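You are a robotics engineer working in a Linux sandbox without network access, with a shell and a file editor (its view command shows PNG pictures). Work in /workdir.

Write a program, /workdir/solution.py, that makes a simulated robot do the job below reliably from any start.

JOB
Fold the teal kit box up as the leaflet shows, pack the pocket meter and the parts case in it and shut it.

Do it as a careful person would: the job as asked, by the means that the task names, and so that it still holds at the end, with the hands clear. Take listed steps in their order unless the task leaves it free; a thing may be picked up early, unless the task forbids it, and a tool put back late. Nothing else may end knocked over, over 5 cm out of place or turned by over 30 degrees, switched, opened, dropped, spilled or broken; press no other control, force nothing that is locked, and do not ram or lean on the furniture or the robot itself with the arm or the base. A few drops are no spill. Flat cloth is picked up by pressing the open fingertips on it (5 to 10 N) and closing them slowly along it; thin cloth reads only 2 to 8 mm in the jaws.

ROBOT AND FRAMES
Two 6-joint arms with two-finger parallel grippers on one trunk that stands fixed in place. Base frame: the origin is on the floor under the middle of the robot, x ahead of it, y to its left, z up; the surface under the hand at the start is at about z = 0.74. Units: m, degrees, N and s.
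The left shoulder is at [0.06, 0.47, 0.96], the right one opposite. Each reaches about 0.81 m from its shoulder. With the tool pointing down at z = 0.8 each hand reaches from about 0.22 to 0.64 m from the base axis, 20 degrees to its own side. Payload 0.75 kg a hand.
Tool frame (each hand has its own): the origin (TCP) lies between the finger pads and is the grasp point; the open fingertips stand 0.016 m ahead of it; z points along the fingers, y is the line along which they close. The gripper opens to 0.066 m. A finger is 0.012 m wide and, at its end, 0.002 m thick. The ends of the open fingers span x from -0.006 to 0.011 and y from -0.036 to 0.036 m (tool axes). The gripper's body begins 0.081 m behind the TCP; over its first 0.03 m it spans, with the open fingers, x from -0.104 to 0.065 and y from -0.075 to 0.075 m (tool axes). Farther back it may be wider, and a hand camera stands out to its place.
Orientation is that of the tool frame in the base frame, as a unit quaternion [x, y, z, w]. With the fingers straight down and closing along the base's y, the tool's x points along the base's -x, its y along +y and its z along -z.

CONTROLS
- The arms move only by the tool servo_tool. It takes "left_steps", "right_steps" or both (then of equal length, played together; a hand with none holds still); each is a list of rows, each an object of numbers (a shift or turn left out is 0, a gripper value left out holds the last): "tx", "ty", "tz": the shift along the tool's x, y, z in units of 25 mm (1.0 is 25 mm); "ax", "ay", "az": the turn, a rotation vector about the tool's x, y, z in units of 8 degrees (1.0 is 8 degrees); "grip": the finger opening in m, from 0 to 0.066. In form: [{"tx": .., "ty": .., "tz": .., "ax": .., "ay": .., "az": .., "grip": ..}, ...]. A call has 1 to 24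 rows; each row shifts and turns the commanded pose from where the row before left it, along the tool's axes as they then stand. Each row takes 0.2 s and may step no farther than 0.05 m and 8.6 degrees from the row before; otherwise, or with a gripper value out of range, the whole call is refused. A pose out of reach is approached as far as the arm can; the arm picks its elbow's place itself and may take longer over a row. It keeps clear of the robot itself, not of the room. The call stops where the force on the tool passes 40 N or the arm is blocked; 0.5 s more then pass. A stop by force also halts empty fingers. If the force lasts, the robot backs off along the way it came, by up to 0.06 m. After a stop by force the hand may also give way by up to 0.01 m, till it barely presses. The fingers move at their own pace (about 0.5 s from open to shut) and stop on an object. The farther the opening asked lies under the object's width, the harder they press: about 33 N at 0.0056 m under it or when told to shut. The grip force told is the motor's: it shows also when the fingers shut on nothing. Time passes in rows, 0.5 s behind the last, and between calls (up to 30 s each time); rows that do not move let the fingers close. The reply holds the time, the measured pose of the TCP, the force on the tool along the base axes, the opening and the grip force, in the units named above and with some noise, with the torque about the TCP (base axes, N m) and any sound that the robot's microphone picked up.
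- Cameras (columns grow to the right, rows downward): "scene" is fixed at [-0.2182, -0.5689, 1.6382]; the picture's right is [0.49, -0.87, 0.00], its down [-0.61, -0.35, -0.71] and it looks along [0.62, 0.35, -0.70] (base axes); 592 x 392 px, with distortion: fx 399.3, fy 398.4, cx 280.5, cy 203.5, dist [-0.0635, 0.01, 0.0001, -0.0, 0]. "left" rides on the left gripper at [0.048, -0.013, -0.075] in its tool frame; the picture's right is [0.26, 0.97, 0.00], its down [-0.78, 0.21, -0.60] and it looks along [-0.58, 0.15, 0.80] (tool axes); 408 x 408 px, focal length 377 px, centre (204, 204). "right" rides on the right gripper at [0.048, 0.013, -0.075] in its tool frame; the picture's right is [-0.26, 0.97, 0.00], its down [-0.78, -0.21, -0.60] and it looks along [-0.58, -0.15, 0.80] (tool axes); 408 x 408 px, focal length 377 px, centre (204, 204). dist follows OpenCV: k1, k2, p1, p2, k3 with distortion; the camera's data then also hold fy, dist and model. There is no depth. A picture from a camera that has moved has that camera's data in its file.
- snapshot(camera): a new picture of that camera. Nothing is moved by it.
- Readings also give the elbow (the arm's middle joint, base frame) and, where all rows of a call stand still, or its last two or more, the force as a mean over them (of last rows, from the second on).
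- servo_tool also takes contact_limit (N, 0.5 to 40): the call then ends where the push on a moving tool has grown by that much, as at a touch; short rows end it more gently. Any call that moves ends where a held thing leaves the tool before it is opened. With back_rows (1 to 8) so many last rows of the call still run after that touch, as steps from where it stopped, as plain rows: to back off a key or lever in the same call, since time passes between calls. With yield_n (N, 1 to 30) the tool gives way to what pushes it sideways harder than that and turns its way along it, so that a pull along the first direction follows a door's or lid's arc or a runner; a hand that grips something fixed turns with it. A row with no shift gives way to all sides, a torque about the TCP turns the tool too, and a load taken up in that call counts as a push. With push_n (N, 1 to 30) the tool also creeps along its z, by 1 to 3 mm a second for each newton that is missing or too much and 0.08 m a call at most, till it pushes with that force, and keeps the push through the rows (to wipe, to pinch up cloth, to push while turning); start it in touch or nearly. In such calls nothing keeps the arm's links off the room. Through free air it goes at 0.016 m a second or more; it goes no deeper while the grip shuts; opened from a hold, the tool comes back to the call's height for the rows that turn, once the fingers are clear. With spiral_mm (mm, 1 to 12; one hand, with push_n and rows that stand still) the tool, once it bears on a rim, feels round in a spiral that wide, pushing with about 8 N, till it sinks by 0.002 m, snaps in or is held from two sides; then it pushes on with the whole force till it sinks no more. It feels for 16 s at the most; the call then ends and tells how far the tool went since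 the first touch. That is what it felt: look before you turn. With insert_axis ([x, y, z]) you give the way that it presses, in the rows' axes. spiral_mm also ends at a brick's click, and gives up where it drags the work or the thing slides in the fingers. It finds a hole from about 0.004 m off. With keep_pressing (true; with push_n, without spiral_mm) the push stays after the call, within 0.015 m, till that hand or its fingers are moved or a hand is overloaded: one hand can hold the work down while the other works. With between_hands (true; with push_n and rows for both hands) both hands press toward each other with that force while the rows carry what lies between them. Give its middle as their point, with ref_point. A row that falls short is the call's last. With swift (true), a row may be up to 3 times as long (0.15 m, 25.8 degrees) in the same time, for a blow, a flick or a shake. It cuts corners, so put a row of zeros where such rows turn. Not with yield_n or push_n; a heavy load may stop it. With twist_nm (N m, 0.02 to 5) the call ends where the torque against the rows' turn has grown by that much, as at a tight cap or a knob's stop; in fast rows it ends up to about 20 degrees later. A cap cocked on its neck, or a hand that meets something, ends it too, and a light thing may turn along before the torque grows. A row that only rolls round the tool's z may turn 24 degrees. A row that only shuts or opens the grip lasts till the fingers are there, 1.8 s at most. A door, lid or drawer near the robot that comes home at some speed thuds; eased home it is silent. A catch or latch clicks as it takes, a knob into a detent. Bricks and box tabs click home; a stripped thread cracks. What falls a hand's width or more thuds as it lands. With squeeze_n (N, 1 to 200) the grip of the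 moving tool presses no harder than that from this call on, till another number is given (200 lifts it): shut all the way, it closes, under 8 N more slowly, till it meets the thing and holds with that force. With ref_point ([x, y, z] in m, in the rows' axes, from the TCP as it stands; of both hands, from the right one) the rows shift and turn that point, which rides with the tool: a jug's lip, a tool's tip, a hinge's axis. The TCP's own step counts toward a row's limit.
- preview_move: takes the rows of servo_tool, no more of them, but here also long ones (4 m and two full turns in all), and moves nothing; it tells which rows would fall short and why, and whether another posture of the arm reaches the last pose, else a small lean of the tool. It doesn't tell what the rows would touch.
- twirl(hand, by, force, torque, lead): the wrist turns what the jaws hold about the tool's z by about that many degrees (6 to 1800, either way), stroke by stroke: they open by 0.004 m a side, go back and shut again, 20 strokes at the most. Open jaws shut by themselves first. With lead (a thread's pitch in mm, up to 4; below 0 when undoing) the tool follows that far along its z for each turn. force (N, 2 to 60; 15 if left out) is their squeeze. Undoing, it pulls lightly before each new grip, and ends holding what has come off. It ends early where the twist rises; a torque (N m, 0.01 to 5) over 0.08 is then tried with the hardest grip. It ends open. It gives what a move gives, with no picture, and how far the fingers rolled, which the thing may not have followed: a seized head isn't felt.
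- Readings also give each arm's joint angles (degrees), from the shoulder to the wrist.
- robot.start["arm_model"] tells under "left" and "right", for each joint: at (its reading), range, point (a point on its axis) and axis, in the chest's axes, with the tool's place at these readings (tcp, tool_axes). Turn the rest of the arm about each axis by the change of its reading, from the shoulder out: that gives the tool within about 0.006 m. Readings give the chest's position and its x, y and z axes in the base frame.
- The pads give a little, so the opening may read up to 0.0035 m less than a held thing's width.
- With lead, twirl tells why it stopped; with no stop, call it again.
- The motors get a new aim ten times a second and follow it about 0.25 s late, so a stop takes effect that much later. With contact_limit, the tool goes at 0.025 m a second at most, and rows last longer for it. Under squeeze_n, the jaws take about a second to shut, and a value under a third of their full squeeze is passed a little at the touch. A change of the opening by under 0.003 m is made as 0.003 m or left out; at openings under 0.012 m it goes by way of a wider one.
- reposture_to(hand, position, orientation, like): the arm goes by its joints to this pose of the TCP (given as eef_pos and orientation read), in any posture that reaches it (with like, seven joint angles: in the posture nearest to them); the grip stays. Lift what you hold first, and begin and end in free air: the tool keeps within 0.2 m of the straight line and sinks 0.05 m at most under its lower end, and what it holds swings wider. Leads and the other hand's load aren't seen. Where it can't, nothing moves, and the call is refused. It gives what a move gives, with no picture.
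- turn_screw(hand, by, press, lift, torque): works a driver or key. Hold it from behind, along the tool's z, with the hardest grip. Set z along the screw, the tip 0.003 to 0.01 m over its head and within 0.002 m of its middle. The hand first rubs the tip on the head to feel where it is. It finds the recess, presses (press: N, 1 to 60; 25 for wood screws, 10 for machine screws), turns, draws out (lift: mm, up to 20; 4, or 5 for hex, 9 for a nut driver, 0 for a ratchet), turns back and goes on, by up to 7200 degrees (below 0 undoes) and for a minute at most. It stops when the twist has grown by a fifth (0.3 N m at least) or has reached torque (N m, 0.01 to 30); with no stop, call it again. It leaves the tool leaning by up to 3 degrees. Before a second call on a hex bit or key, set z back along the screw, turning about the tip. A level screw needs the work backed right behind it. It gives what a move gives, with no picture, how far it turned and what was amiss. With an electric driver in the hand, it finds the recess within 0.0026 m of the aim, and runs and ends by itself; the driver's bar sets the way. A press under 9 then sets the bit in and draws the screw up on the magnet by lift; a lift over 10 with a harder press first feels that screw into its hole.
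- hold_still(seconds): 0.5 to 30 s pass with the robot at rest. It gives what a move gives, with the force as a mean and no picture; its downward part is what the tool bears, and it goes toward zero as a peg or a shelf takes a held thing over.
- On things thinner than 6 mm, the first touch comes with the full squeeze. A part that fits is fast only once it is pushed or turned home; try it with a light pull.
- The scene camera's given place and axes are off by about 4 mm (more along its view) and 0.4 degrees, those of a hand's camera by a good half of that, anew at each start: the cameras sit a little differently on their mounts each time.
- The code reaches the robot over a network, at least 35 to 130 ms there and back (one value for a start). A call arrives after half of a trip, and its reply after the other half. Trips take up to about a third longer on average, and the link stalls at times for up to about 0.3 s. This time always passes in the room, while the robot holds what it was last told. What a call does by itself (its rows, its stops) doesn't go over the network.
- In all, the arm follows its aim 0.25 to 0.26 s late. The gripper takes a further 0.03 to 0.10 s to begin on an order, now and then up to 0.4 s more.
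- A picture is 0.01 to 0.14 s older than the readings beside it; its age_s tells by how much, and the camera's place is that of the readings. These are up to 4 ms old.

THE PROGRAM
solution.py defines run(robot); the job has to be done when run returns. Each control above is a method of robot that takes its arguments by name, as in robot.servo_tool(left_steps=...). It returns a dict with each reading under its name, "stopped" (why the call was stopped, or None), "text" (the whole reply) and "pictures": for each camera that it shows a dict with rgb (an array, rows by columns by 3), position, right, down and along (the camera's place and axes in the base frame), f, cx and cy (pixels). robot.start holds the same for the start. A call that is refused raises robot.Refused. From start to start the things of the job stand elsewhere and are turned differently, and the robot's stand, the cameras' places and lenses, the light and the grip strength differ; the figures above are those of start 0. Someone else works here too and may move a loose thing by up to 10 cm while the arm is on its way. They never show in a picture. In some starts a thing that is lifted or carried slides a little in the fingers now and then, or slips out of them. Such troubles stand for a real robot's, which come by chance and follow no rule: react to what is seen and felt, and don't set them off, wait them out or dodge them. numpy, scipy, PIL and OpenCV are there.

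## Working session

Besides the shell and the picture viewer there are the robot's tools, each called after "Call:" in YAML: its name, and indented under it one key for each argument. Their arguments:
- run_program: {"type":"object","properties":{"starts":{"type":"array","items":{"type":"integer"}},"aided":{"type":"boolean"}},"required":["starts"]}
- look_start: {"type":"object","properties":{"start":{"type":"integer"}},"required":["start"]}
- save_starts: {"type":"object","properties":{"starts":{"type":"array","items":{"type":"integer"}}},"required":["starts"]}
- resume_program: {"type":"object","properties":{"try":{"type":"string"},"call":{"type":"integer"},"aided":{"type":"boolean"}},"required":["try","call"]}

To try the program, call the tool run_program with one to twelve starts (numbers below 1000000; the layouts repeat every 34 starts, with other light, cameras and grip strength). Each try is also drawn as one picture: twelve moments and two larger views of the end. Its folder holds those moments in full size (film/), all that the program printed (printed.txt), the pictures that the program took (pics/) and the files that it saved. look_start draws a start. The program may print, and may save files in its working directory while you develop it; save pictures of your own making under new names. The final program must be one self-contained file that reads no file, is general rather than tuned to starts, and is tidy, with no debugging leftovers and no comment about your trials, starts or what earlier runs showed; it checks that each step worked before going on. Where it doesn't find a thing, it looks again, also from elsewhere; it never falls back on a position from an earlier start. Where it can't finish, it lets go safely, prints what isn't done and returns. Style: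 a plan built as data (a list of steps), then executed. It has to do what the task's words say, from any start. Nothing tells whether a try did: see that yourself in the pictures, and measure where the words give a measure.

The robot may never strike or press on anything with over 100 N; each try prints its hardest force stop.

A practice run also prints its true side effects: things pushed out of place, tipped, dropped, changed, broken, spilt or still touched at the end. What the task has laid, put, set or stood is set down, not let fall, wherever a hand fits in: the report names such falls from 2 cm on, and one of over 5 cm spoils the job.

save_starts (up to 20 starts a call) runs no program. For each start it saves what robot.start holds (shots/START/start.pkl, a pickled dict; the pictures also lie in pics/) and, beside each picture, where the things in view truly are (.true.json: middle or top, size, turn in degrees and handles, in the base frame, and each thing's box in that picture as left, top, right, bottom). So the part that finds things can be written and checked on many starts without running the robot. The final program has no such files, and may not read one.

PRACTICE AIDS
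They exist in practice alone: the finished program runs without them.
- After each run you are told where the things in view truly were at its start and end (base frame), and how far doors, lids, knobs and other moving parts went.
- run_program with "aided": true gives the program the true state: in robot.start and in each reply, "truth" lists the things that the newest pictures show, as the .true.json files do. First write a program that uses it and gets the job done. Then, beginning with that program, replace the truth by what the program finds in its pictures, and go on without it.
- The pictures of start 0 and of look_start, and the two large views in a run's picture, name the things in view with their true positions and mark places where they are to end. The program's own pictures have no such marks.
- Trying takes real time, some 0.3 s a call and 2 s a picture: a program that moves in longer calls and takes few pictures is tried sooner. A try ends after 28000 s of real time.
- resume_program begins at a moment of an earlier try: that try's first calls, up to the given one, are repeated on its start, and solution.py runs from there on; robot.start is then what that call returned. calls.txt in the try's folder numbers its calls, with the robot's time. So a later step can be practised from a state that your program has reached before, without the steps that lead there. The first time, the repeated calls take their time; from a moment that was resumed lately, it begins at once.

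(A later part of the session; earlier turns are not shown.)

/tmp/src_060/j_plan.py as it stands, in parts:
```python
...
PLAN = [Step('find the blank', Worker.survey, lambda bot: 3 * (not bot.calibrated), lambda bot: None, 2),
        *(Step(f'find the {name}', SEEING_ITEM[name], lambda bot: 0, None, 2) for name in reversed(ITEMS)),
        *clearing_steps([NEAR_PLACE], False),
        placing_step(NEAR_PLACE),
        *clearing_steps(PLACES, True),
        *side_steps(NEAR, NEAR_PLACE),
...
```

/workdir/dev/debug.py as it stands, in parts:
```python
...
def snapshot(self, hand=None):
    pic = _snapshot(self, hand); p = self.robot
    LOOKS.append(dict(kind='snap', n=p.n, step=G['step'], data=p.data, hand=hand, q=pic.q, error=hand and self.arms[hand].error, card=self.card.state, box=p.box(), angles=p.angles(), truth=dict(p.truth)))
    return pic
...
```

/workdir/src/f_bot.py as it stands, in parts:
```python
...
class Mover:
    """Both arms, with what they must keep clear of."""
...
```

```bash
cd /workdir; ./v | grep -v " r tip" | head -70
```

```text
19 #298 833s roll the front over the ears
   look #300 0.96 pose [370 19] -0.7 err [-1.1 -1.4] -0.7 fw=10 iw=-3/-0 
   act #300
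#301 838s approach/fly l tip [-0.6 215.9 47.1] err [-0.6 0.9 -1.4] F [4 0 6] w0.0  | [0.371 0.02  0.   ] fw=10 
#302 840s approach/move l tip [0.9 204.9 8.4] err [0.9 -0.1 -0.1] F [-9 3 6] w0.0  | [0.371 0.02  0.   ] fw=10 
#305 853s act/roll_front l tip [3.2 71.8 9.1] err [3.2 -3.7 6.6] F [7 -7 15] w26.6  | [ 0.372  0.017 -1.   ] fw=90 wt=98 iw=59 
#306 856s roll_front/seat_front l tip [3.2 76.3 10.0] err [3.2 -3.7 7.0] F [1 -1 2] w18.5  | [ 0.372  0.017 -1.   ] fw=89 wt=80 iw=87 
#307 857s roll_front/seat_front l tip [2.7 64.2 10.8] err [2.7 1.2 4.8] F [-7 10 1] w66.0  | [ 0.372  0.017 -1.   ] fw=71 wt=55 iw=45 
#308 859s seat_front/rise l tip [2.7 63.1 87.8] err [2.7 0.1 1.8] F [-2 3 -7] w66.0  | [ 0.372  0.017 -1.   ] fw=52 wt=55 iw=44 
   look #310 0.95 pose [372 15] -1.2 err [0.5 -1.5] -0.2 fw=52 wt=54 iw=46 
   act #310
#311 870s approach/fly l tip [-0.6 141.6 84.3] err [-0.6 1.9 -1.3] F [4 -1 4] w49.1  | [ 0.372  0.017 -1.   ] fw=52 wt=55 iw=44 
#312 871s approach/move l tip [-1.1 129.0 46.4] err [-1.1 -0.7 0.8] F [-9 6 6] w49.1  | [ 0.372  0.017 -1.   ] fw=52 wt=55 iw=44 
   >> #313 stopped in row 24 (left hand): the held thing left the tool; the commanded pose is now the measured one
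#314 879s act/roll_front l tip [-0.4 75.9 3.1] err [-0.4 0.4 0.6] F [7 -6 13] w24.6  | [ 0.372  0.017 -1.   ] fw=88 wt=82 iw=80 
#315 881s roll_front/seat_front l tip [-0.3 81.5 3.8] err [-0.3 0.5 0.8] F [3 -6 -1] w14.1  | [ 0.372  0.017 -1.   ] fw=89 wt=71 iw=102 
#316 883s roll_front/seat_front l tip [1.9 67.0 9.4] err [1.9 4.0 3.4] F [-4 5 1] w66.0  | [ 0.372  0.017 -1.   ] fw=89 wt=71 iw=102 
#317 884s seat_front/rise l tip [2.2 65.1 86.3] err [2.2 2.1 0.3] F [-2 3 -7] w66.0  | [ 0.372  0.017 -1.   ] fw=68 wt=54 iw=61 
   look #320 0.96 pose [372 16] -1.2 err [-0.1 -1.3] -0.2 fw=52 wt=55 iw=56 
   act #320
#321 894s approach/fly l tip [0.7 141.8 86.5] err [0.7 2.1 0.9] F [3 -1 5] w49.1  | [ 0.372  0.017 -1.   ] fw=52 wt=54 iw=57 
#322 895s approach/move l tip [-0.2 131.0 45.7] err [-0.2 1.3 0.1] F [-8 6 6] w49.1  | [ 0.372  0.017 -1.   ] fw=52 wt=54 iw=57 
#324 903s act/roll_front l tip [3.1 75.8 4.2] err [3.1 0.3 1.7] F [4 -1 7] w24.2  | [ 0.373  0.017 -1.   ] fw=88 wt=75 iw=87 
#325 910s seat_front/seat_front l tip [2.9 83.3 3.5] err [2.9 0.3 0.5] F [0 0 -0] w8.6  | [ 0.373  0.017 -1.   ] fw=90 wt=72 iw=108 
#326 912s seat_front/seat_front l tip [2.9 83.3 3.6] err [2.9 0.3 0.6] F [-4 5 0] w8.6  | [ 0.373  0.017 -1.   ] fw=90 wt=72 iw=108 
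#327 914s seat_front/seat_front l tip [1.6 81.1 14.1] err [1.6 -1.9 2.1] F [9 -11 -8] w19.6  | [ 0.373  0.017 -1.   ] fw=90 wt=74 iw=104 
#328 917s seat_front/seat_front l tip [2.2 83.1 11.6] err [2.2 0.1 5.6] F [-2 4 11] w8.8  | [ 0.373  0.017 -1.   ] fw=90 wt=80 iw=101 
#329 918s seat_front/seat_front l tip [-0.0 82.5 6.0] err [-0.0 -0.5 0.0] F [1 -1 -2] w19.8  | [ 0.373  0.017 -1.   ] fw=90 wt=80 iw=100 
#330 921s seat_front/seat_front l tip [0.0 83.2 3.4] err [0.0 0.2 0.4] F [-7 5 0] w8.4  | [ 0.373  0.017 -1.   ] fw=90 wt=80 iw=100 
#331 922s seat_front/seat_front l tip [0.0 83.3 3.5] err [0.0 0.3 0.5] F [-4 5 -1] w9.0  | [ 0.373  0.017 -1.   ] fw=90 wt=80 iw=100 
#332 924s seat_front/seat_front l tip [1.7 82.3 13.8] err [1.7 -0.7 1.8] F [5 -5 -7] w20.0  | [ 0.373  0.017 -1.   ] fw=90 wt=80 iw=99 
   >> #333 heard: click, click
#333 927s seat_front/seat_front l tip [0.6 83.2 6.7] err [0.6 0.2 0.7] F [-1 1 4] w9.0  | [ 0.373  0.017 -1.   ] fw=90 wt=81 iw=99 
#334 928s seat_front/seat_front l tip [1.4 82.3 6.9] err [1.4 -0.7 0.9] F [6 -7 -0] w20.0  | [ 0.373  0.017 -1.   ] fw=90 wt=80 iw=99 
#335 930s seat_front/seat_front l tip [1.2 81.8 8.0] err [1.2 0.8 2.0] F [-9 10 -0] w29.9  | [ 0.373  0.017 -1.   ] fw=90 wt=80 iw=99 
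#336 932s seat_front/rise l tip [2.0 81.6 86.6] err [2.0 0.6 0.6] F [-2 2 -8] w29.9  | [ 0.373  0.017 -1.   ] fw=90 wt=80 iw=99 
   look #338 0.98 pose [374 14] -1.4 err [0.5 -2.8] -0.4 fw=89 wt=81 iw=98 
20 #338 934s lock the front
   act #339
#343 948s approach/fly l tip [1.3 82.0 86.2] err [1.3 1.0 -0.8] F [-14 13 -0] w49.9  | [ 0.373  0.017 -1.   ] fw=90 wt=80 iw=99 
#344 950s approach/move l tip [1.2 81.3 57.6] err [1.2 0.3 0.6] F [4 -5 5] w49.9  | [ 0.373  0.017 -1.   ] fw=90 wt=80 iw=99 
#345 952s act/lock_front l tip [0.2 80.9 52.6] err [0.2 -0.1 2.9] F [-1 4 19] w49.5  | [ 0.373  0.017 -1.   ] fw=90 wt=89 iw=90 
#346 954s lock_front/rise l tip [0.6 81.2 119.8] err [0.6 0.2 0.2] F [-3 1 -8] w49.9  | [ 0.373  0.017 -1.   ] fw=89 wt=89 iw=90 
   look #348 0.96 pose [373 14] -1.2 err [0.3 -2.6] -0.2 fw=89 wt=91/89 iw=90 nbe=93/91
end #348 956s real 185s cpu 10s
```

```bash
cd /workdir; cat > dev/hook.py <<'E'
_r = Mover.run
def _split(self, hand, ways, share=0.0, **o):
    if share and traceback.extract_stack()[-2].name == 'shut_lid':
        for k in range(0, len(ways), 3):
            self.robot.snapshot(camera='scene') if k % 12 == 0 else 0
            _r(self, hand, ways[k:k + 3], share, **o)
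    else: _r(self, hand, ways, share, **o)
Mover.run = _split
_sl = shut_lid
def shut_lid(bot):
    try: _sl(bot)
    finally: raise Done
PLAN[-1] = PLAN[-1]._replace(act=shut_lid)
E
echo "dict(hook=1)" > dev/opt.txt; ./res 060_start13 382; ./mk
```

```text
28 act 1065.3
1873 solution.py
```

Call:
resume_program:
  try: "060_start13"
  call: 382
  aided: true

```text
start 13: the program ran to its end; ended at 1110 s after 30 calls; force stops 0; side effects: kit box lid is still touched; kit box flap is still touched; picture: runs/064_start13/film.png
truly, at the start (base frame, m): teal kit box middle [0.476, 0.069, 0.741], turned 176.0 degrees; pocket meter middle [0.58, 0.393, 0.748], turned -68.0 degrees; teal kit box inside top [0.476, 0.067, 0.743], turned 176.0 degrees; parts case middle [0.472, -0.355, 0.748], turned -158.0 degrees; teal kit box right front ear middle [0.374, 0.189, 0.741], turned to -0.0 degrees (shut 90.0, open 0.0); teal kit box right lid wing middle [0.358, -0.143, 0.741], turned to 0.0 degrees (shut 90.0, open 0.0); teal kit box right side middle [0.365, 0.077, 0.741], turned to 0.0 degrees (shut 90.0, open 0.0); teal kit box right back ear middle [0.357, -0.033, 0.741], turned to 0.0 degrees (shut 90.0, open 0.0); teal kit box front wall middle [0.485, 0.18, 0.741], turned to -0.0 degrees (shut 90.0, open 0.0); teal kit box wall top middle [0.487, 0.207, 0.741], turned to -0.0 degrees (shut 90.0, open 0.0); teal kit box inner wall middle [0.489, 0.235, 0.741], turned to 0.0 degrees (shut 90.0, open 0.0); teal kit box lid middle [0.459, -0.148, 0.741], turned to 0.0 degrees (shut 90.0, open 0.0); teal kit box back wall middle [0.467, -0.042, 0.741], turned to -0.0 degrees (shut 90.0, open 0.0); teal kit box lid flap middle [0.451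, -0.249, 0.741], turned to 0.0 degrees (shut 90.0, open 0.0); teal kit box left front ear middle [0.595, 0.172, 0.741], turned to -0.0 degrees (shut 90.0, open 0.0); teal kit box left lid wing middle [0.56, -0.159, 0.741], turned to 0.0 degrees (shut 90.0, open 0.0)
truly, at the end (base frame, m): teal kit box middle [0.37, 0.075, 0.741], turned 179.0 degrees; pocket meter middle [0.373, 0.104, 0.751], turned -91.0 degrees; teal kit box inside top [0.37, 0.074, 0.743], turned 179.0 degrees; parts case middle [0.371, 0.035, 0.751], turned -91.0 degrees; teal kit box wall top middle [0.371, 0.159, 0.79], turned to 90.8 degrees (shut 90.0, open 0.0); teal kit box lid middle [0.37, 0.061, 0.829], turned to 61.6 degrees (shut 90.0, open 0.0); teal kit box inner wall middle [0.371, 0.155, 0.766], turned to 88.3 degrees (shut 90.0, open 0.0); teal kit box front wall middle [0.371, 0.162, 0.766], turned to 89.4 degrees (shut 90.0, open 0.0); teal kit box back wall middle [0.369, -0.011, 0.766], turned to 90.6 degrees (shut 90.0, open 0.0); teal kit box right back ear middle [0.31, -0.007, 0.766], turned to 90.5 degrees (shut 90.0, open 0.0); teal kit box left back ear middle [0.429, -0.008, 0.766], turned to 90.1 degrees (shut 90.0, open 0.0); teal kit box right lid wing middle [0.287, 0.074, 0.813], turned to 87.8 degrees (shut 90.0, open 0.0); teal kit box right side middle [0.283, 0.076, 0.766], turned to 89.4 degrees (shut 90.0, open 0.0); teal kit box left side middle [0.457, 0.075, 0.766], turned to 89.4 degrees (shut 90.0, open 0.0); box leaflet middle [0.765, -0.075, 0.873], turned -88.0 degrees
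truly, parts that move: teal kit box right front ear turns from 90 (shut) to 0 (open) degrees: -0 at the start, -23.2 to 152.1 on the way, 89.6 at the end; teal kit box right lid wing turns from 90 (shut) to 0 (open) degrees: 0 at the start, 0 to 147.1 on the way, 87.8 at the end; teal kit box right side turns from 90 (shut) to 0 (open) degrees: 0 at the start, 0 to 144.4 on the way, 89.4 at the end; teal kit box right back ear turns from 90 (shut) to 0 (open) degrees: 0 at the start, -23.2 to 152 on the way, 90.5 at the end; teal kit box front wall turns from 90 (shut) to 0 (open) degrees: -0 at the start, -1.2 to 90.6 on the way, 89.4 at the end; teal kit box wall top turns from 90 (shut) to 0 (open) degrees: -0 at the start, -1.6 to 98.1 on the way, 90.8 at the end; teal kit box inner wall turns from 90 (shut) to 0 (open) degrees: 0 at the start, -1.4 to 108.1 on the way, 88.3 at the end; teal kit box lid turns from 90 (shut) to 0 (open) degrees: 0 at the start, -1.1 to 79.4 on the way, 61.6 at the end
```

```bash
cd /workdir; ./v | sed -e 's/fw=.. wt=[0-9/]* iw=[0-9/]* //' | head -70
```

```text
28 #382 1065s shut the lid
   look #384 0.90 pose [366 26] -1.4 err [2.1 -0.2] -0.4 fw=91/89 wt=91 iw=90 bw=46? lid=43 fl=81 fwg=88/86 nwg=87 
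   act #384
   look #387 0.99 pose [364 21] -1.4 err [0.1 -5.0] -0.4 bw=46? lid=43 fl=81 fwg=88/86 nwg=87 
#388 1079s press_on/fly l tip [0.4 77.1 124.0] err [0.4 0.4 -1.5] F [-10 10 2] w0.0  | [ 0.364  0.026 -1.   ] lid=41 fl=81 fwg=86 nwg=88 
#389 1081s move/_split l tip [1.4 77.4 62.8] err [1.4 0.8 -0.7] F [4 -3 7] w0.0  | [ 0.364  0.026 -1.   ] bw=48 lid=41 fwg=86 
#390 1083s press_on/_split l tip [0.6 76.7 54.9] err [0.6 0.0 1.4] F [6 -2 19] w0.0  | [ 0.364  0.026 -1.   ] bw=48 lid=41 fwg=86 
#392 1090s approach/fly r tip [1.6 -222.3 219.4] err [1.6 -1.3 -0.0] F [-10 -5 0] w0.0  | [ 0.363  0.026 -1.   ] lid=41 fl=81 nwg=88 
#393 1092s move/_split r tip [-1.2 -199.4 119.8] err [-1.2 1.6 0.4] F [4 -0 5] w0.0  | [ 0.363  0.027 -1.   ] bw=48 lid=41 fl=81 fwg=86 nwg=88 
#395 1094s shut_lid/_split r tip [0.2 -179.6 120.0] err [0.2 1.4 0.6] F [-10 -8 3] w0.0  | [ 0.363  0.027 -1.   ] bw=48 lid=41 fl=81 nwg=88 
#395 1094s shut_lid/_split l tip [0.3 77.2 54.8] err [0.3 0.6 1.3] F [7 -6 14] w0.0  | [ 0.363  0.027 -1.   ] bw=48 lid=41 fl=81 nwg=88 
#396 1095s shut_lid/_split r tip [1.3 -147.6 120.6] err [1.3 1.9 0.9] F [-11 -9 3] w0.0  | [ 0.363  0.027 -1.   ] bw=48 lid=41 fl=81 nwg=88 
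#396 1095s shut_lid/_split l tip [0.3 77.2 54.8] err [0.3 0.6 1.3] F [8 -6 13] w0.0  | [ 0.363  0.027 -1.   ] bw=48 lid=41 fl=81 nwg=88 
#397 1096s shut_lid/_split r tip [0.8 -116.9 108.8] err [0.8 1.7 0.1] F [-10 -10 4] w0.0  | [ 0.363  0.027 -1.   ] bw=51 lid=42 fl=81 nwg=88 
#397 1096s shut_lid/_split l tip [-0.1 77.1 55.0] err [-0.1 0.5 1.5] F [9 -7 13] w0.0  | [ 0.363  0.027 -1.   ] bw=51 lid=42 fl=81 nwg=88 
#398 1097s shut_lid/_split r tip [-0.0 -106.0 91.0] err [-0.0 2.7 0.5] F [-9 -9 6] w0.0  | [ 0.363  0.027 -1.   ] bw=57 lid=43 fl=81 nwg=88 
#398 1097s shut_lid/_split l tip [-0.0 77.2 55.1] err [-0.0 0.5 1.6] F [8 -6 12] w0.0  | [ 0.363  0.027 -1.   ] bw=57 lid=43 fl=81 nwg=88 
#400 1098s shut_lid/_split r tip [-0.8 -100.2 76.3] err [-0.8 3.9 1.4] F [-8 -10 6] w0.0  | [ 0.363  0.027 -1.   ] bw=63 lid=45 fl=81 nwg=88 
#400 1098s shut_lid/_split l tip [-0.0 77.3 55.1] err [-0.0 0.6 1.6] F [8 -6 12] w0.0  | [ 0.363  0.027 -1.   ] bw=63 lid=45 fl=81 nwg=88 
#401 1100s shut_lid/_split r tip [-2.0 -98.2 62.6] err [-2.0 4.9 1.6] F [-0 -4 6] w0.0  | [ 0.363  0.027 -1.   ] bw=69 lid=46 fl=81 nwg=88 
#401 1100s shut_lid/_split l tip [-0.1 77.3 55.1] err [-0.1 0.6 1.6] F [6 -6 11] w0.0  | [ 0.363  0.027 -1.   ] bw=69 lid=46 fl=81 nwg=88 
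#402 1101s shut_lid/_split r tip [-2.6 -90.3 59.5] err [-2.6 6.0 1.7] F [-9 -11 6] w0.0  | [ 0.363  0.027 -1.   ] bw=75 lid=54 fl=81 nwg=88 
#402 1101s shut_lid/_split l tip [-0.1 77.4 55.1] err [-0.1 0.7 1.6] F [6 -5 11] w0.0  | [ 0.363  0.027 -1.   ] bw=75 lid=54 fl=81 nwg=88 
#403 1102s shut_lid/_split r tip [-2.3 -80.3 59.4] err [-2.3 5.2 1.5] F [-8 -12 9] w0.0  | [ 0.363  0.027 -1.   ] bw=85 lid=54 fl=81 nwg=88 
#403 1102s shut_lid/_split l tip [-0.2 77.2 55.2] err [-0.2 0.6 1.7] F [1 -1 11] w0.0  | [ 0.363  0.027 -1.   ] bw=85 lid=54 fl=81 nwg=88 
#405 1103s shut_lid/_split r tip [-1.7 -72.3 62.5] err [-1.7 2.7 -0.9] F [-3 -6 -6] w0.0  | [ 0.363  0.027 -1.   ] bw=90 lid=50 fl=81 nwg=88 
#405 1103s shut_lid/_split l tip [-0.2 77.3 55.1] err [-0.2 0.7 1.6] F [2 -2 12] w0.0  | [ 0.363  0.027 -1.   ] bw=90 lid=50 fl=81 nwg=88 
#406 1105s shut_lid/_split r tip [-0.4 -62.3 67.1] err [-0.4 0.3 -2.9] F [-10 -16 9] w0.0  | [ 0.363  0.027 -1.   ] bw=90 lid=57 fl=81 nwg=88 
#406 1105s shut_lid/_split l tip [-0.2 77.5 55.1] err [-0.2 0.9 1.6] F [6 -4 13] w0.0  | [ 0.363  0.027 -1.   ] bw=90 lid=57 fl=81 nwg=88 
#407 1106s shut_lid/_split r tip [5.4 -46.3 74.8] err [5.4 -5.7 -3.2] F [-10 -22 10] w0.0  | [0.366 0.031 0.   ] bw=91 lid=57 fl=85 nwg=88 
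#407 1106s shut_lid/_split l tip [1.1 80.2 54.7] err [1.1 3.6 1.1] F [0 4 14] w0.0  | [0.366 0.031 0.   ] bw=91 lid=57 fl=85 nwg=88 
#408 1107s shut_lid/_split r tip [0.7 -14.5 79.1] err [0.7 -2.4 -3.4] F [-9 -14 6] w0.0  | [ 0.363  0.051 -1.   ] bw=90 lid=61 fl=118 nwg=88 
#408 1107s shut_lid/_split l tip [-2.9 84.0 44.8] err [-2.9 7.4 -8.8] F [0 1 4] w0.0  | [ 0.363  0.051 -1.   ] bw=90 lid=61 fl=118 nwg=88 
#410 1108s shut_lid/_split r tip [4.3 -0.6 78.7] err [4.3 -3.2 -0.0] F [-10 -21 12] w0.0  | [ 0.366  0.064 -1.   ] bw=90 lid=61 fl=135 nwg=88 
#410 1108s shut_lid/_split l tip [1.0 88.7 43.9] err [1.0 12.1 -9.6] F [4 5 4] w0.0  | [ 0.366  0.064 -1.   ] bw=90 lid=61 fl=135 nwg=88 
#411 1109s shut_lid/_split r tip [7.5 8.5 78.5] err [7.5 -1.2 6.5] F [-10 -23 15] w0.0  | [ 0.37   0.073 -1.   ] bw=90 lid=61 fl=164 nwg=88 
#411 1109s shut_lid/_split l tip [1.3 90.5 42.4] err [1.3 13.8 -11.2] F [4 5 2] w0.0  | [ 0.37   0.073 -1.   ] bw=90 lid=61 fl=164 nwg=88 
#412 1110s shut_lid/_split r tip [8.3 11.5 78.3] err [8.3 -0.3 8.7] F [-8 -20 18] w0.0  | [ 0.37   0.075 -1.   ] bw=91 lid=62 fl=172 nwg=88 
#412 1110s shut_lid/_split l tip [0.8 90.7 41.7] err [0.8 14.0 -11.9] F [3 5 2] w0.0  | [ 0.37   0.075 -1.   ] bw=91 lid=62 fl=172 nwg=88 
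end #412 1110s real 55s cpu 3s
```

```bash
cd /workdir; ls; cat dev/opt.txt; wc -l src/*.py; cat src/h_fold.py
```

```text
dev
mk
mont
o
pics
res
runs
s
shots
solution.py
src
start0
v
view
dict(hook=1)
   93 src/a_base.py
  172 src/b_card.py
   81 src/c_arm.py
  148 src/d_eyes.py
  196 src/e_find.py
  313 src/f_bot.py
  148 src/g_look.py
  344 src/h_fold.py
   97 src/i_pack.py
  160 src/j_plan.py
 1752 total
# ---------------------------------------------------------------- handling the card

Hold = namedtuple('Hold', 'hand spot heading tilt grip force')      # a hand that pins the card down
Grasp = namedtuple('Grasp', 'panel point along run_up', defaults=(0.06,))       # on the flat blank
OUTER, INNER = 1, -1
WALL, WALL_TOP, LID = 49.2, 6.7, 163.1                              # heights of the panels
FLAP_GRASP = Grasp('flap', (0, -313.7), (0, 1))
BASE_HOLD = Hold('right', (0, -33, 3), -92, -40, 0, 17)             # with its slimmer side toward the left hand


class Section:
    """An upright plane across a crease of the base: millimetres outward from it and up from the table."""

    def __init__(self, card, crease, outward):
        self.origin, self.outward = card.at(*crease), card.axes @ (*outward, 0)

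    def vector(self, v):
        return self.outward * v[0] + UP * v[1]

    def at(self, point):
        return self.origin + self.vector(point) / 1000

    def way(self, point, lean, opening, force=(0, 0), finger=OUTER):
        """A tool that leans to point inward, with its outer or its inner fingertip on a point."""
        across, half = self.vector(polar(-lean)), finger * opening / 2000
        return Way(self.at(point) - across * half, aim(self.vector(polar(-lean - 90)), across), opening / 1000,
                   self.vector(force), np.array([0, half, 0]))


def chain(*links):
    """The end of links (length, angle) that start at a crease."""
    return (0, HALF_CARD) + sum(length * polar(angle) for length, angle in links)


def pinned(bot, hold):
    """Whether the card is held as asked; any other hold is given up."""
    for hand, arm in bot.arms.items():
        if arm.hold and (arm.hold != hold or np.linalg.norm(arm.tip - bot.card.at(*hold.spot)) > 0.02):
            bot.release(hand)
    return hold is None or bot.arms[hold.hand].hold == hold


def pin(bot, hold):
    """Have one hand pin the card down."""
    bot.home(OTHER[hold.hand])
    way = Way(bot.card.at(*hold.spot), tool(bot.card.yaw + hold.heading, hold.tilt), hold.grip)
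    bot.press_on(hold.hand, bot.choose(hold.hand, either_way_round([way]), first=0.003)[0], hold.force)
    bot.arms[hold.hand].hold, bot.arms[hold.hand].pressing = hold, hold.force


def sweep(card, pose, step):
    """The card on its straight way to another x, y and yaw."""
    change = np.subtract(pose, card.state[:3])
    count = int((np.hypot(*change[:2]) + abs(change[2]) * 0.004) / step) + 2
    return [card.placed(card.state[:3] + change * t) for t in np.linspace(0, 1, count)]


def drag(bot, pose):
    """Slide the blank over the mat under the fingertips of both hands."""
    cards, paths, force = sweep(bot.card, pose, 0.006), {}, 6
    front = (110, 165, 60) if bot.card[ear_name(FAR, FRONT)] < 45 else (110, 165) if bot.card['front wall'] < 20 else (35,)
    back = (-200, -260, -165) if bot.card['back wall'] + bot.card['lid'] < 12 else (-35,)
    pinned(bot, None)
    bot.home('right')
    for hand, spots in (('left', front), ('right', back)):
        options = [[Way(card.at(x, y, 3), tool(card.yaw - heading * SIDE[hand], tilt), OPEN) for card in cards]
                   for y in spots for x in (0, 42, -42) if x == 0 or abs(y) > 150 or bot.card[side_name(np.sign(x))] < 20
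                   for heading, tilt in ((60, 15), (90, 15), (40, 25), (75, 30))]
        ways = bot.choose(hand, options, thin=len(cards) // 3, first=0.0003)
        bot.press_on(hand, ways[0], force)
        onward = unit(ways[-1].tip - ways[0].tip + 1e-9)
        ways.append(shifted(ways[-1], onward * 0.005))          # the fingers slip a little
        paths[hand] = [shifted(on_corner(way), UP * -0.001, force=(0.4 * onward - UP) * force) for way in ways]
    bot.play({hand: ways[1:] for hand, ways in paths.items()})
    bot.card = cards[-1]
    for hand in HANDS:
        bot.rise(hand, 0.08)


def prise(bot, hand, section, length, push, angle):
    """Catch a flat panel's cut edge with one fingertip and lever it up, so that it no longer lies flat."""
    def way(point, force=(0, 0)):
        return section.way(point, 9, 50, force)

    lever = [way(chain((length, a), (HALF_CARD, a - 90)) - (0, 3), polar(a + 90) * min(1, a / 14) * 130 / length - polar(a) * push)
             for a in np.linspace(0, angle, 15)]
    bot.approach(hand, [way((length + 7, 5))] + lever, UP * 0.035)
    bot.run(hand, [way((length + 7, z), (0, -2)) for z in (2, 0, -2, -3)], 0.6)
    floor = (bot.arms[hand].tip - way((length + 7, 0)).tip)[2] * 1000
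    bot.run(hand, [way((length + out, floor - 0.5), (-force, -1.5))
                   for out, force in ((7, 0), (5, 0.5), (3, 1), (1, 2), (-1, 3), (-2, 4), (-2, 5))], 0.6)
    caught = bot.arms[hand].tip - way((length, 0)).tip
    bot.run(hand, [shifted(w, caught) for w in lever], 0.6)
    top = length * polar(angle)
    bot.run(hand, through([way(top + (6, 0)), way((length + 10, top[1]))], 0.03), 0.6)


def prise_side(bot, side):
    prise(bot, 'left', Section(bot.card, (side * 86.5, 50), (side, 0)), 48.9, 5.5, 40)


def prise_front(bot):
    prise(bot, 'left', Section(bot.card, (0, 86.5), (0, 1)), 102.6, 3.5, 45)


def prise_lid(bot):
    prise(bot, 'right', Section(bot.card, (0, -86.5), (0, -1)), 252.6, 2.5, 45)


def overbend(card, name, usual):
    """How far to bend a crease so that it springs back to upright: farther if it has fallen short before."""
    return usual + (np.clip(88 - card[name], 0, 10) if card[name] > 65 else 0)


def raise_side(bot, side):
    """Sweep a side wall well past upright with one finger and keep it there until the crease has set."""
    name, section = side_name(side), Section(bot.card, (side * 86.5, 50), (side, 0))
    start, top = max(15, bot.card[name] - 5), overbend(bot.card, name, 140 - 2 * side)

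    def way(angle, share=1.0, out=0):
        edge = chain((48.9, angle), (HALF_CARD, angle - 90))
        point = edge + 12 * polar(-97) if angle < 83 else edge - 11 * polar(angle)
        force = np.interp(angle, [10, 30, 125, 150], [2, 3, 3, 10]) * polar(90 + max(angle, 80 + angle / 9))
        return section.way((point[0] + out, max(point[1], 3)), 7, np.interp(angle, [50, 120, 150], [50, 22, 4]), force * share)

    forth = [way(angle) for angle in np.linspace(start, top, int((top - start) / 6) + 2)]
    bot.approach('left', [way(start - 12, 0, 8)] + forth, UP * 0.05)
    bot.run('left', forth, 0.45)
    bot.wait(30)
    bot.run('left', [way(*key) for key in zip(np.linspace(top - 12, 74, 7), (0.6, 0.3, 0, 0, 0, 0, 0))], 0.45)
    bot.card = bot.card.bent({name: 87})
    bot.rise('left', 0.05)


def pinching(card, grasp, force=0.0):
    """The way of shut fingers that have a panel between them and push it the way that it folds."""
    panel = [NAMES.index(grasp.panel)]
    normal = card.turns[panel[0], :, 2]
    return Way(card.points(panel, [grasp.point])[0], aim(card.vectors(panel, [grasp.along])[0], -normal), 0.0, normal * force)


def folding(card, grasp, stations, force=0.0):
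    """Ways that carry a pinched panel through stations (angles of creases), and the card at their end."""
    ways = []
    for angles in stations:
        end = card.bent(angles)
        distance = np.linalg.norm(pinching(end, grasp).tip - pinching(card, grasp).tip)
        count = int(max(abs(end.state - card.state).max() / 7, distance / 0.018)) + 1
        ways += [pinching(Card(state), grasp, force) for state in np.linspace(card.state, end.state, count + 1)[1:]]
        card = end
    return ways, card


def bend(bot, hand, grasp, stations, dwell, back, force=0.0, entry=None):
    """Pinch a panel, fold it through stations, wait for the crease to set, ease back and let go."""
    start = pinching(bot.card, grasp)
    forth, card = folding(bot.card, grasp, stations, force)
    ease, card = folding(card, grasp, [back])
    if entry:
        bot.approach(hand, entry + forth, UP * 0.04)
        bot.run(hand, through(entry, 0.008))
    else:
        bot.approach(hand, [start._replace(grip=0.05)] + forth, start.axes[:, 2] * -grasp.run_up)
    bot.run(hand, [start] * 4)
    if not 0.0005 < bot.arms[hand].width < 0.006:
        raise Trouble(f'the fingers have missed the {grasp.panel}')
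    bot.run(hand, forth)
    bot.wait(dwell)
    away = [shifted(ease[-1], ease[-1].axes[:, 2] * -d / 1000, grip=0.03) for d in (0, 0, 0, 10, 25, 40, 55)]
    bot.card = card
    bot.run(hand, ease + away)


def fold_ear(bot, hand, side, end):
    name, wall, seen = ear_name(side, end), side_name(side), bot.card[side_name(side)]
    grasp = Grasp(name, (side * 110, end * 121.3), (-side, 0))
    bot.card = bot.card.bent({wall: max(seen, 89 + side)})          # the pinch draws the wall upright
    bend(bot, hand, grasp, [{name: overbend(bot.card, name, 152)}], 10, {name: 95}, 1.5)
    bot.card = bot.card.bent({wall: seen})


def sagging(card):
    """Whether the lid is too low for the gripper to get at its wings and its flap."""
    return card['flap'] < 40 and edge_height(card, 'lid', -299) < 65


def fold_wing(bot, side):
    name = wing_name(side)
    grasp = Grasp(name, (side * 112, -261.7), polar(90 + side * 20), 0.045)
    if sagging(bot.card):
        return raise_lid(bot)
    bend(bot, 'right', grasp, [{name: overbend(bot.card, name, 152)}], 15, {name: 95})


def fold_flap(bot):
    if sagging(bot.card):
        return raise_lid(bot)
    stations = [{'back wall': 5, 'lid': 0, 'flap': 106}, {'flap': overbend(bot.card, 'flap', 138)}]
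    bend(bot, 'right', FLAP_GRASP, stations, 10, {'back wall': 30, 'flap': 85})
    bot.card = bot.card.bent({'back wall': 8, 'lid': 12, 'flap': 82})


def edge_height(card, name, y):
    return (card.points([NAMES.index(name)], [(0, y)])[0, 2] - TABLE) * 1000 - HALF_CARD


def raise_lid(bot):
    """Break in the lid's creases, so that it stands off the table; a low lid is scooped up with one finger."""
    entry, height = None, edge_height(bot.card, 'flap', -339)
    if height < 60:
        section, low = Section(bot.card, (0, -86.5), (0, -1)), np.clip(height / 4.4 - 2, 0, 1.4)
        entry = [section.way(chain((reach, angle)) + (0, 0.5), lean, 40) for reach, angle, lean in (
            (266, low, 45), (240, low, 45), (240, 3, 48), (238, 7, 52), (235, 12, 57), (231, 17, 62), (227, 22, 65))]
        bot.card = bot.card.bent({'back wall': 22, 'lid': 0, 'flap': 0})
    bend(bot, 'right', FLAP_GRASP, [{'back wall': 91, 'lid': 0, 'flap': 0}], 10, {'back wall': 53}, entry=entry)
    bot.card = bot.card.bent({'back wall': 28, 'lid': 15})


def front_roll(card):
    return min(card['wall top'] + card['inner wall'], 2 * card['front wall'])


def rolling_ways(section, card):
    """The inner finger lifts the front by its inner wall and rolls that over, while the outer one backs the wall."""
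    def way(point, lean, opening, force=(0, 0)):
        return section.way(point, lean, opening, force, INNER)

    def behind(wall, roll):
        reach = np.interp(roll, [20, 90, 95, 140], [32, 28, 28, 40]) + (90 - wall) / 20
        return chain((WALL, wall), (WALL_TOP, wall + roll / 2), (reach, wall + roll), (2.5, wall + roll - 90))

    ways, rolled = [], min(90, card['wall top'] + card['inner wall'])
    if card['front wall'] < 25:
        z = np.clip(edge_height(card, 'inner wall', 189) - 7, 2.5, 8)
        ways += [way(point, 45, 0) for point in ((118.5, z + 0.5), (111.5, z), (104.5, z), (97.5, z), (93.5, z + 2.5))]
    for wall in np.arange(10 if ways else min(70, card['front wall'] // 5 * 5 - 15), 91, 5):
        point = behind(wall, max(wall / 4.5, rolled))
        ways.append(way(point, 45, np.clip((point[1] - 20 + rolled / 3) * 0.9, 0, 49), polar(wall + 90) * 2))
    for roll in np.arange(25, 141, 5):
        point, force = behind(90, roll), polar(180 + roll)
        across = (HALF_CARD, np.interp(roll, [95, 140], [22, 24])) - point
        if roll > 90:
            ways.append(way(point, np.degrees(np.arctan2(-across[1], across[0])), np.linalg.norm(across) - 2, force * 4 - (4, 0)))
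        elif roll > rolled:
            ways.append(way(point, 45, 49, force * 4.5))
    return ways + [astride(section, span, z, span, 1.5, 2)
                   for span, z in ((41, 22), (41, 17), (39, 13), (36, 10), (33, 8), (30, 6), (27, 4), (25, 2.5))]


def astride(section, span, z, opening, down=0.0, inward=0.0):
    """The way of upright fingers on both sides of the front, the outer one at its wall if they are span apart."""
    return section.way((HALF_CARD - span / 2, z), 0, 0, (-inward, -down))._replace(grip=opening / 1000)


def roll_front(bot):
    """Stand the front wall up, roll the inner wall down over the ears and close the two walls together."""
    section = Section(bot.card, (0, 86.5), (0, 1))
    ways = rolling_ways(section, bot.card)
    bot.approach('left', ways, UP * 0.04 + section.outward * 0.01)
    bot.clicks = bot.presses = 0
    bot.run('left', ways[1:], 0.4)
    bot.card = bot.card.bent({'front wall': 90, 'wall top': 80, 'inner wall': 98})
    seat_front(bot, section, 25)


def seat_front(bot, section, span):
    """From astride the front, pinch it together at its foot and stroke the tabs down into their slots."""
    for _ in range(3):
        bot.run('left', [astride(section, span, 2, span, 2)] * 2
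                + [astride(section, max(10, width + 3), 3, max(0, width), 1) for width in np.arange(span - 4, -16, -4)], 0.4)
        span = bot.arms['left'].width * 1000 + 8
        if span < 20.5:
            try:
                bot.run('left', [astride(section, 10, 3, 0, 1)] * 4, squeeze_n=3)
                bot.run('left', [astride(section, 10, z, 20) for z in (3, 3, 3, 6, 9, 12)])
                bot.run('left', [astride(section, 10, 12 - 1.5 * k, 0, 2 * k) for k in [0] * 8 + [1, 2, 3, 4, 4]], squeeze_n=5)
            finally:
                bot.run('left', [bot.arms['left'].way._replace(grip=0.02)] * 3, squeeze_n=200)
        if bot.clicks >= 2:
            break
    opening = 30 if span < 20.5 else 66
    bot.run('left', [astride(section, opening - 16, 6, opening)] * 4)
    bot.rise('left', 0.08)


def lock_front(bot):
    """Press on the wall top, so that the tabs click into their slots; after a press in vain they are seated anew."""
    def way(z, force=0):
        return Way(bot.card.at(0, 81, z), aim(-UP, bot.card.x), 0.05, -UP * force)

    if front_roll(bot.card) < 150:
        pin(bot, BASE_HOLD)
        return roll_front(bot)
    bot.home('right')
    if bot.presses:
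        section = Section(bot.card, (0, 86.5), (0, 1))
        bot.approach('left', [astride(section, 19, 8, 44)], UP * 0.07)
        seat_front(bot, section, 20)
    bot.approach('left', [way(57)], UP * 0.03)
    bot.run('left', [way(53 - force / 6, force) for force in (4, 4, 8, 8, 12, 12, 16, 16, 20, 20)])
    bot.card = bot.card.bent({'front wall': 90, 'wall top': 90, 'inner wall': 90})
    bot.presses += 1
    bot.rise('left')


def shut_lid(bot):
    """Lift the lid from behind and press it home, while the left fingers hold the front and guide the flap in."""
    bot.look(View('left', (0, 45, 30), -70, 25, 0.28))
    card, section = bot.card, Section(bot.card, (0, -86.5), (0, -1))

    def way(wall, lid, reach, force, off=2):
        slope = wall + lid
        point = chain((WALL, wall), (reach, slope), (off + 5 * abs(polar(slope - 45)[0]), slope - 90))
        return Way(section.at(point), tool(card.yaw + 85, 45), 0.0, section.vector(polar(slope + 90)) * force)

    def stroke(*keys):
        return [way(*key) for start, end in zip(keys, keys[1:]) for key in np.linspace(start, end, 7)[1:]]

    # Keys: back wall, lid, where the fingers are on the lid, their force.
    # A lid that has been bent before is pushed low down, or its wings would run into the back ears.
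    lid, slope = card['lid'], card['back wall'] + card['lid']
    if lid < 32:
        keys = np.array([(36, 22, 152, 1), (58, 33, 150, 1), (75, 30, 100, 1.5), (90, 25, 50, 3), (90, 45, 55, 4), (90, 60, 70, 3)])
    else:
        keys = np.array([(80 - lid, lid, 110, 1), (103 - lid, lid, 40, 2), (70, lid + 2, 8, 4), (90, lid + 4, 8, 7), (90, lid + 16, 35, 5)])
    first = (card['back wall'], lid, np.interp(slope, keys[:, :2].sum(1), keys[:, 2]), 0)
    tucked = (90, 82, 100, 4)
    lift = stroke(first, *keys[(keys[:, :2].sum(1) > slope + 8) & (keys[:, 1] < 70)], (90, 72, 90, 3), tucked)
    under = way(*first, 35)
    outside = shifted(under, section.outward * 0.04)
    pin(bot, Hold('left', (0, 82 if lid < 32 else 81, 53), -90, 30, 0, 14))
    bot.approach('right', [outside] + lift, section.outward * 0.02 + UP * 0.1)
    bot.run('right', through([outside, under, way(*first, 12)], 0.012) + lift, 0.3)
    bot.card = card.bent({'back wall': 50, 'lid': 44})
    if bot.arms['right'].tip[2] > lift[-1].tip[2] + 0.005:
        raise Trouble('the flap has not gone in behind the front')
    holder, bot.arms['left'].hold = bot.arms['left'].way, None
    bot.run('left', through([holder._replace(tip=card.at(0, y, z)) for y, z in ((83, 58), (120, 100))]))
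    bot.run('right', stroke(tucked, (90, 90, 112, 6)))
    bot.wait(10)
    bot.card = card.bent({'back wall': 90, 'lid': 90, 'flap': 90, wing_name(FAR): 90, wing_name(NEAR): 90})
    bot.rise('right', 0.1)
```

```bash
cd /workdir; cat dev/hook.py; cat src/j_plan.py
```

```text
_r = Mover.run
def _split(self, hand, ways, share=0.0, **o):
    if share and traceback.extract_stack()[-2].name == 'shut_lid':
        for k in range(0, len(ways), 3):
            self.robot.snapshot(camera='scene') if k % 12 == 0 else 0
            _r(self, hand, ways[k:k + 3], share, **o)
    else: _r(self, hand, ways, share, **o)
Mover.run = _split
_sl = shut_lid
def shut_lid(bot):
    try: _sl(bot)
    finally: raise Done
PLAN[-1] = PLAN[-1]._replace(act=shut_lid)
# ---------------------------------------------------------------- the plan
# A step: what to look at, how far its goal is missed (up to 1 is good), the action and how often to try it,
# where the blank has to lie for that and which hand holds it down.

Step = namedtuple('Step', 'text look miss act tries place hold', defaults=(4, None, None))
NEAR_PLACE, FAR_PLACE, LAST_PLACE = PLACES = [(0.396, 0.1, 0), (0.358, 0.1, 0), (0.372, 0.02, 0)]
BERTHS = {'pocket meter': 28, 'parts case': -39}                # Y in the box


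def does(function, *arguments):
    return lambda bot: function(bot, *arguments)


def seeing(view, *scans):
    return does(Worker.look, view, scans)


def scan(name, low, high, step=5):
    return [{name: angle} for angle in np.arange(low, high + 1, step)]


def at_least(measure, least, slack):
    """A goal that is met at least, and will do up to slack under it."""
    return lambda bot: 1 + (least - measure(bot.card)) / slack


def bent(name, least, slack):
    return at_least(lambda card: card[name], least, slack)


def off_place(bot, pose):
    return max(abs(bot.card.state[:3] - pose) / (0.01, 0.02, 3))


SEEING_ITEM = {name: does(Worker.look_for, name) for name in ITEMS}


def clearing_steps(poses, lane):
    return [Step(f'put the {name} out of the way', SEEING_ITEM[name],
                 does(in_the_way, name, poses, lane), does(park, name, poses, lane)) for name in ITEMS]


def placing_step(place):
    return Step('slide the blank within reach', seeing(View('left', (0, 30, 0), -90, 20, 0.36)),
                does(off_place, place), does(drag, place), 6)


def side_steps(side, place):
    name, hold = side_name(side), Hold('right', (-20 * side, -15, 3), 85 + 7 * side, 45, 0, 20)
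    look = seeing(View('left', (side * 100, 70, 10), -90 - side * 100, 30 - 5 * side, 0.26),
                  scan(name, 0, 110), *(scan(ear_name(side, end), -40, 20) for end in (FRONT, BACK)))
    return [Step(f'prise up the {name}', look, bent(name, 9, 2), does(prise_side, side), 8, place, hold),
            Step(f'raise the {name}', look, bent(name, 83.5, 3), does(raise_side, side), 4, place, hold)]


def ear_steps(hold, view, end):
    look = seeing(view, *(scan(ear_name(side, end), -42, 120, 6) for side in (FAR, NEAR)))
    return [Step(f'fold in the {ear_name(side, end)}', look, bent(ear_name(side, end), 85, 4),
                 does(fold_ear, view.hand, side, end), 4, LAST_PLACE, hold) for side in (FAR, NEAR)]


def front_steps():
    held = LAST_PLACE, BASE_HOLD
    look = seeing(View('left', (0, 120, 15), -30, 35, 0.28),
                  [{'front wall': wall, 'wall top': roll / 2, 'inner wall': roll / 2}
                   for wall in (0, 3, 6, 10, 15, 20, 30, 40, 50, 60, 70, 80, 90) for roll in (0, 8, 16, 30, 50, 70, 90, 120, 150, 180)])
    return [Step('prise up the front', look, at_least(lambda card: edge_height(card, 'inner wall', 189), 8, 2), prise_front, 8, *held),
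            Step('roll the front over the ears', look, at_least(front_roll, 160, 5), roll_front, 4, *held),
            Step('lock the front', look, lambda bot: 0 if bot.presses and bot.clicks >= 2 else 3, lock_front, 6)]


def lid_scan(slopes):
    return [{'back wall': slope * share, 'lid': slope * (1 - share)} for slope in slopes for share in (0.1, 0.4, 0.7, 1)]


def lid_steps():
    held = LAST_PLACE, Hold('left', (0, 28, 3), -90, 12, OPEN, 12)
    edge = seeing(View('right', (0, -250, 20), 90, 35, 0.33), lid_scan((0, 2, 4, 7, 10, 15, 20, 27, 35, 42, 50, 60)))
    whole = seeing(View('right', (0, -215, 65), 90, 20, 0.3), lid_scan(range(0, 60, 5)),
                   *(scan(wing_name(side), -20, 110) for side in (FAR, NEAR)), scan('flap', -30, 110))
    return [Step('prise up the lid', edge, at_least(lambda card: edge_height(card, 'flap', -339), 8, 2), prise_lid, 8, *held),
            Step('raise the lid', whole, at_least(lambda card: edge_height(card, 'lid', -299), 85, 20), raise_lid, 4, *held),
            *(Step(f'fold in the {wing_name(side)}', whole, bent(wing_name(side), 84, 4), does(fold_wing, side), 4, *held)
              for side in (FAR, NEAR)),
            Step('fold in the flap', whole, bent('flap', 77, 4), fold_flap, 4, *held)]


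def packing_step(name, y):
    def look(bot):
        bot.look(View('left', (0, 0, 20), -70, 20, 0.34))
        bot.look_for(name)

    return Step(f'pack the {name}', look, does(off_berth, name, y), does(pack, name, y), 6)


def shutting_step():
    look = seeing(View('right', (0, -70, 50), 35, 30, 0.4),
                  [{'back wall': wall, 'lid': lid} for wall in (0, 10, 20, 35, 50, 60, 70, 80, 90) for lid in range(0, 91, 10)])
    shut = at_least(lambda card: min(card['back wall'] + card['lid'] - 90, card['back wall'] + 3), 86, 2)
    return Step('shut the lid', look, shut, shut_lid, 5)


PLAN = [Step('find the blank', Worker.survey, lambda bot: 3 * (not bot.calibrated), lambda bot: None, 2),
        *(Step(f'find the {name}', SEEING_ITEM[name], lambda bot: 0, None, 2) for name in reversed(ITEMS)),
        *clearing_steps([NEAR_PLACE], False),
        placing_step(NEAR_PLACE),
        *clearing_steps(PLACES, True),
        *side_steps(NEAR, NEAR_PLACE),
        placing_step(FAR_PLACE),
        *side_steps(FAR, FAR_PLACE),
        placing_step(LAST_PLACE),
        *ear_steps(Hold('right', (0, -200, 3), 60, 15, OPEN, 10), View('left', (0, 100, 20), -90, 25, 0.3), FRONT),
        *ear_steps(Hold('left', (0, 165, 3), -60, 15, OPEN, 10), View('right', (0, -100, 20), 90, 25, 0.3), BACK),
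        *front_steps(),
        *lid_steps(),
        *(packing_step(name, y) for name, y in BERTHS.items()),
        shutting_step()]


def perform(bot, step):
    """Look, and slide, pin or act, until the step's goal is seen; tell whether it was."""
    tries, leeway = 0, 2.5
    for _ in range(step.tries + 7):
        try:
            if step.look not in bot.seen:
                step.look(bot)
                bot.seen.add(step.look)
            miss = step.miss(bot)
            if miss <= 1 or tries == step.tries:
                return miss <= 2
            bot.seen.clear()
            if step.place and off_place(bot, step.place) > leeway:
                drag(bot, step.place)
            elif not pinned(bot, step.hold):
                pin(bot, step.hold)
            else:
                tries += 1
                step.act(bot)
        except (Trouble, bot.robot.Refused) as trouble:
            print(f'{step.text}: {trouble}')
            bot.seen.clear()
            bot.withdraw()
            leeway = 1.2
    return False


def run(robot):
    bot = Worker(robot)
    for index, step in enumerate(PLAN):
        if not perform(bot, step):
            print('Not done:', '; '.join(step.text for step in PLAN[index:]))
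            break
    else:
        print('The box is folded, packed and shut.')
    for hand in HANDS:
        try:
            bot.release(hand)
            bot.home(hand)
        except (Trouble, robot.Refused) as trouble:
            print(f'the {hand} hand stays where it is: {trouble}')
```

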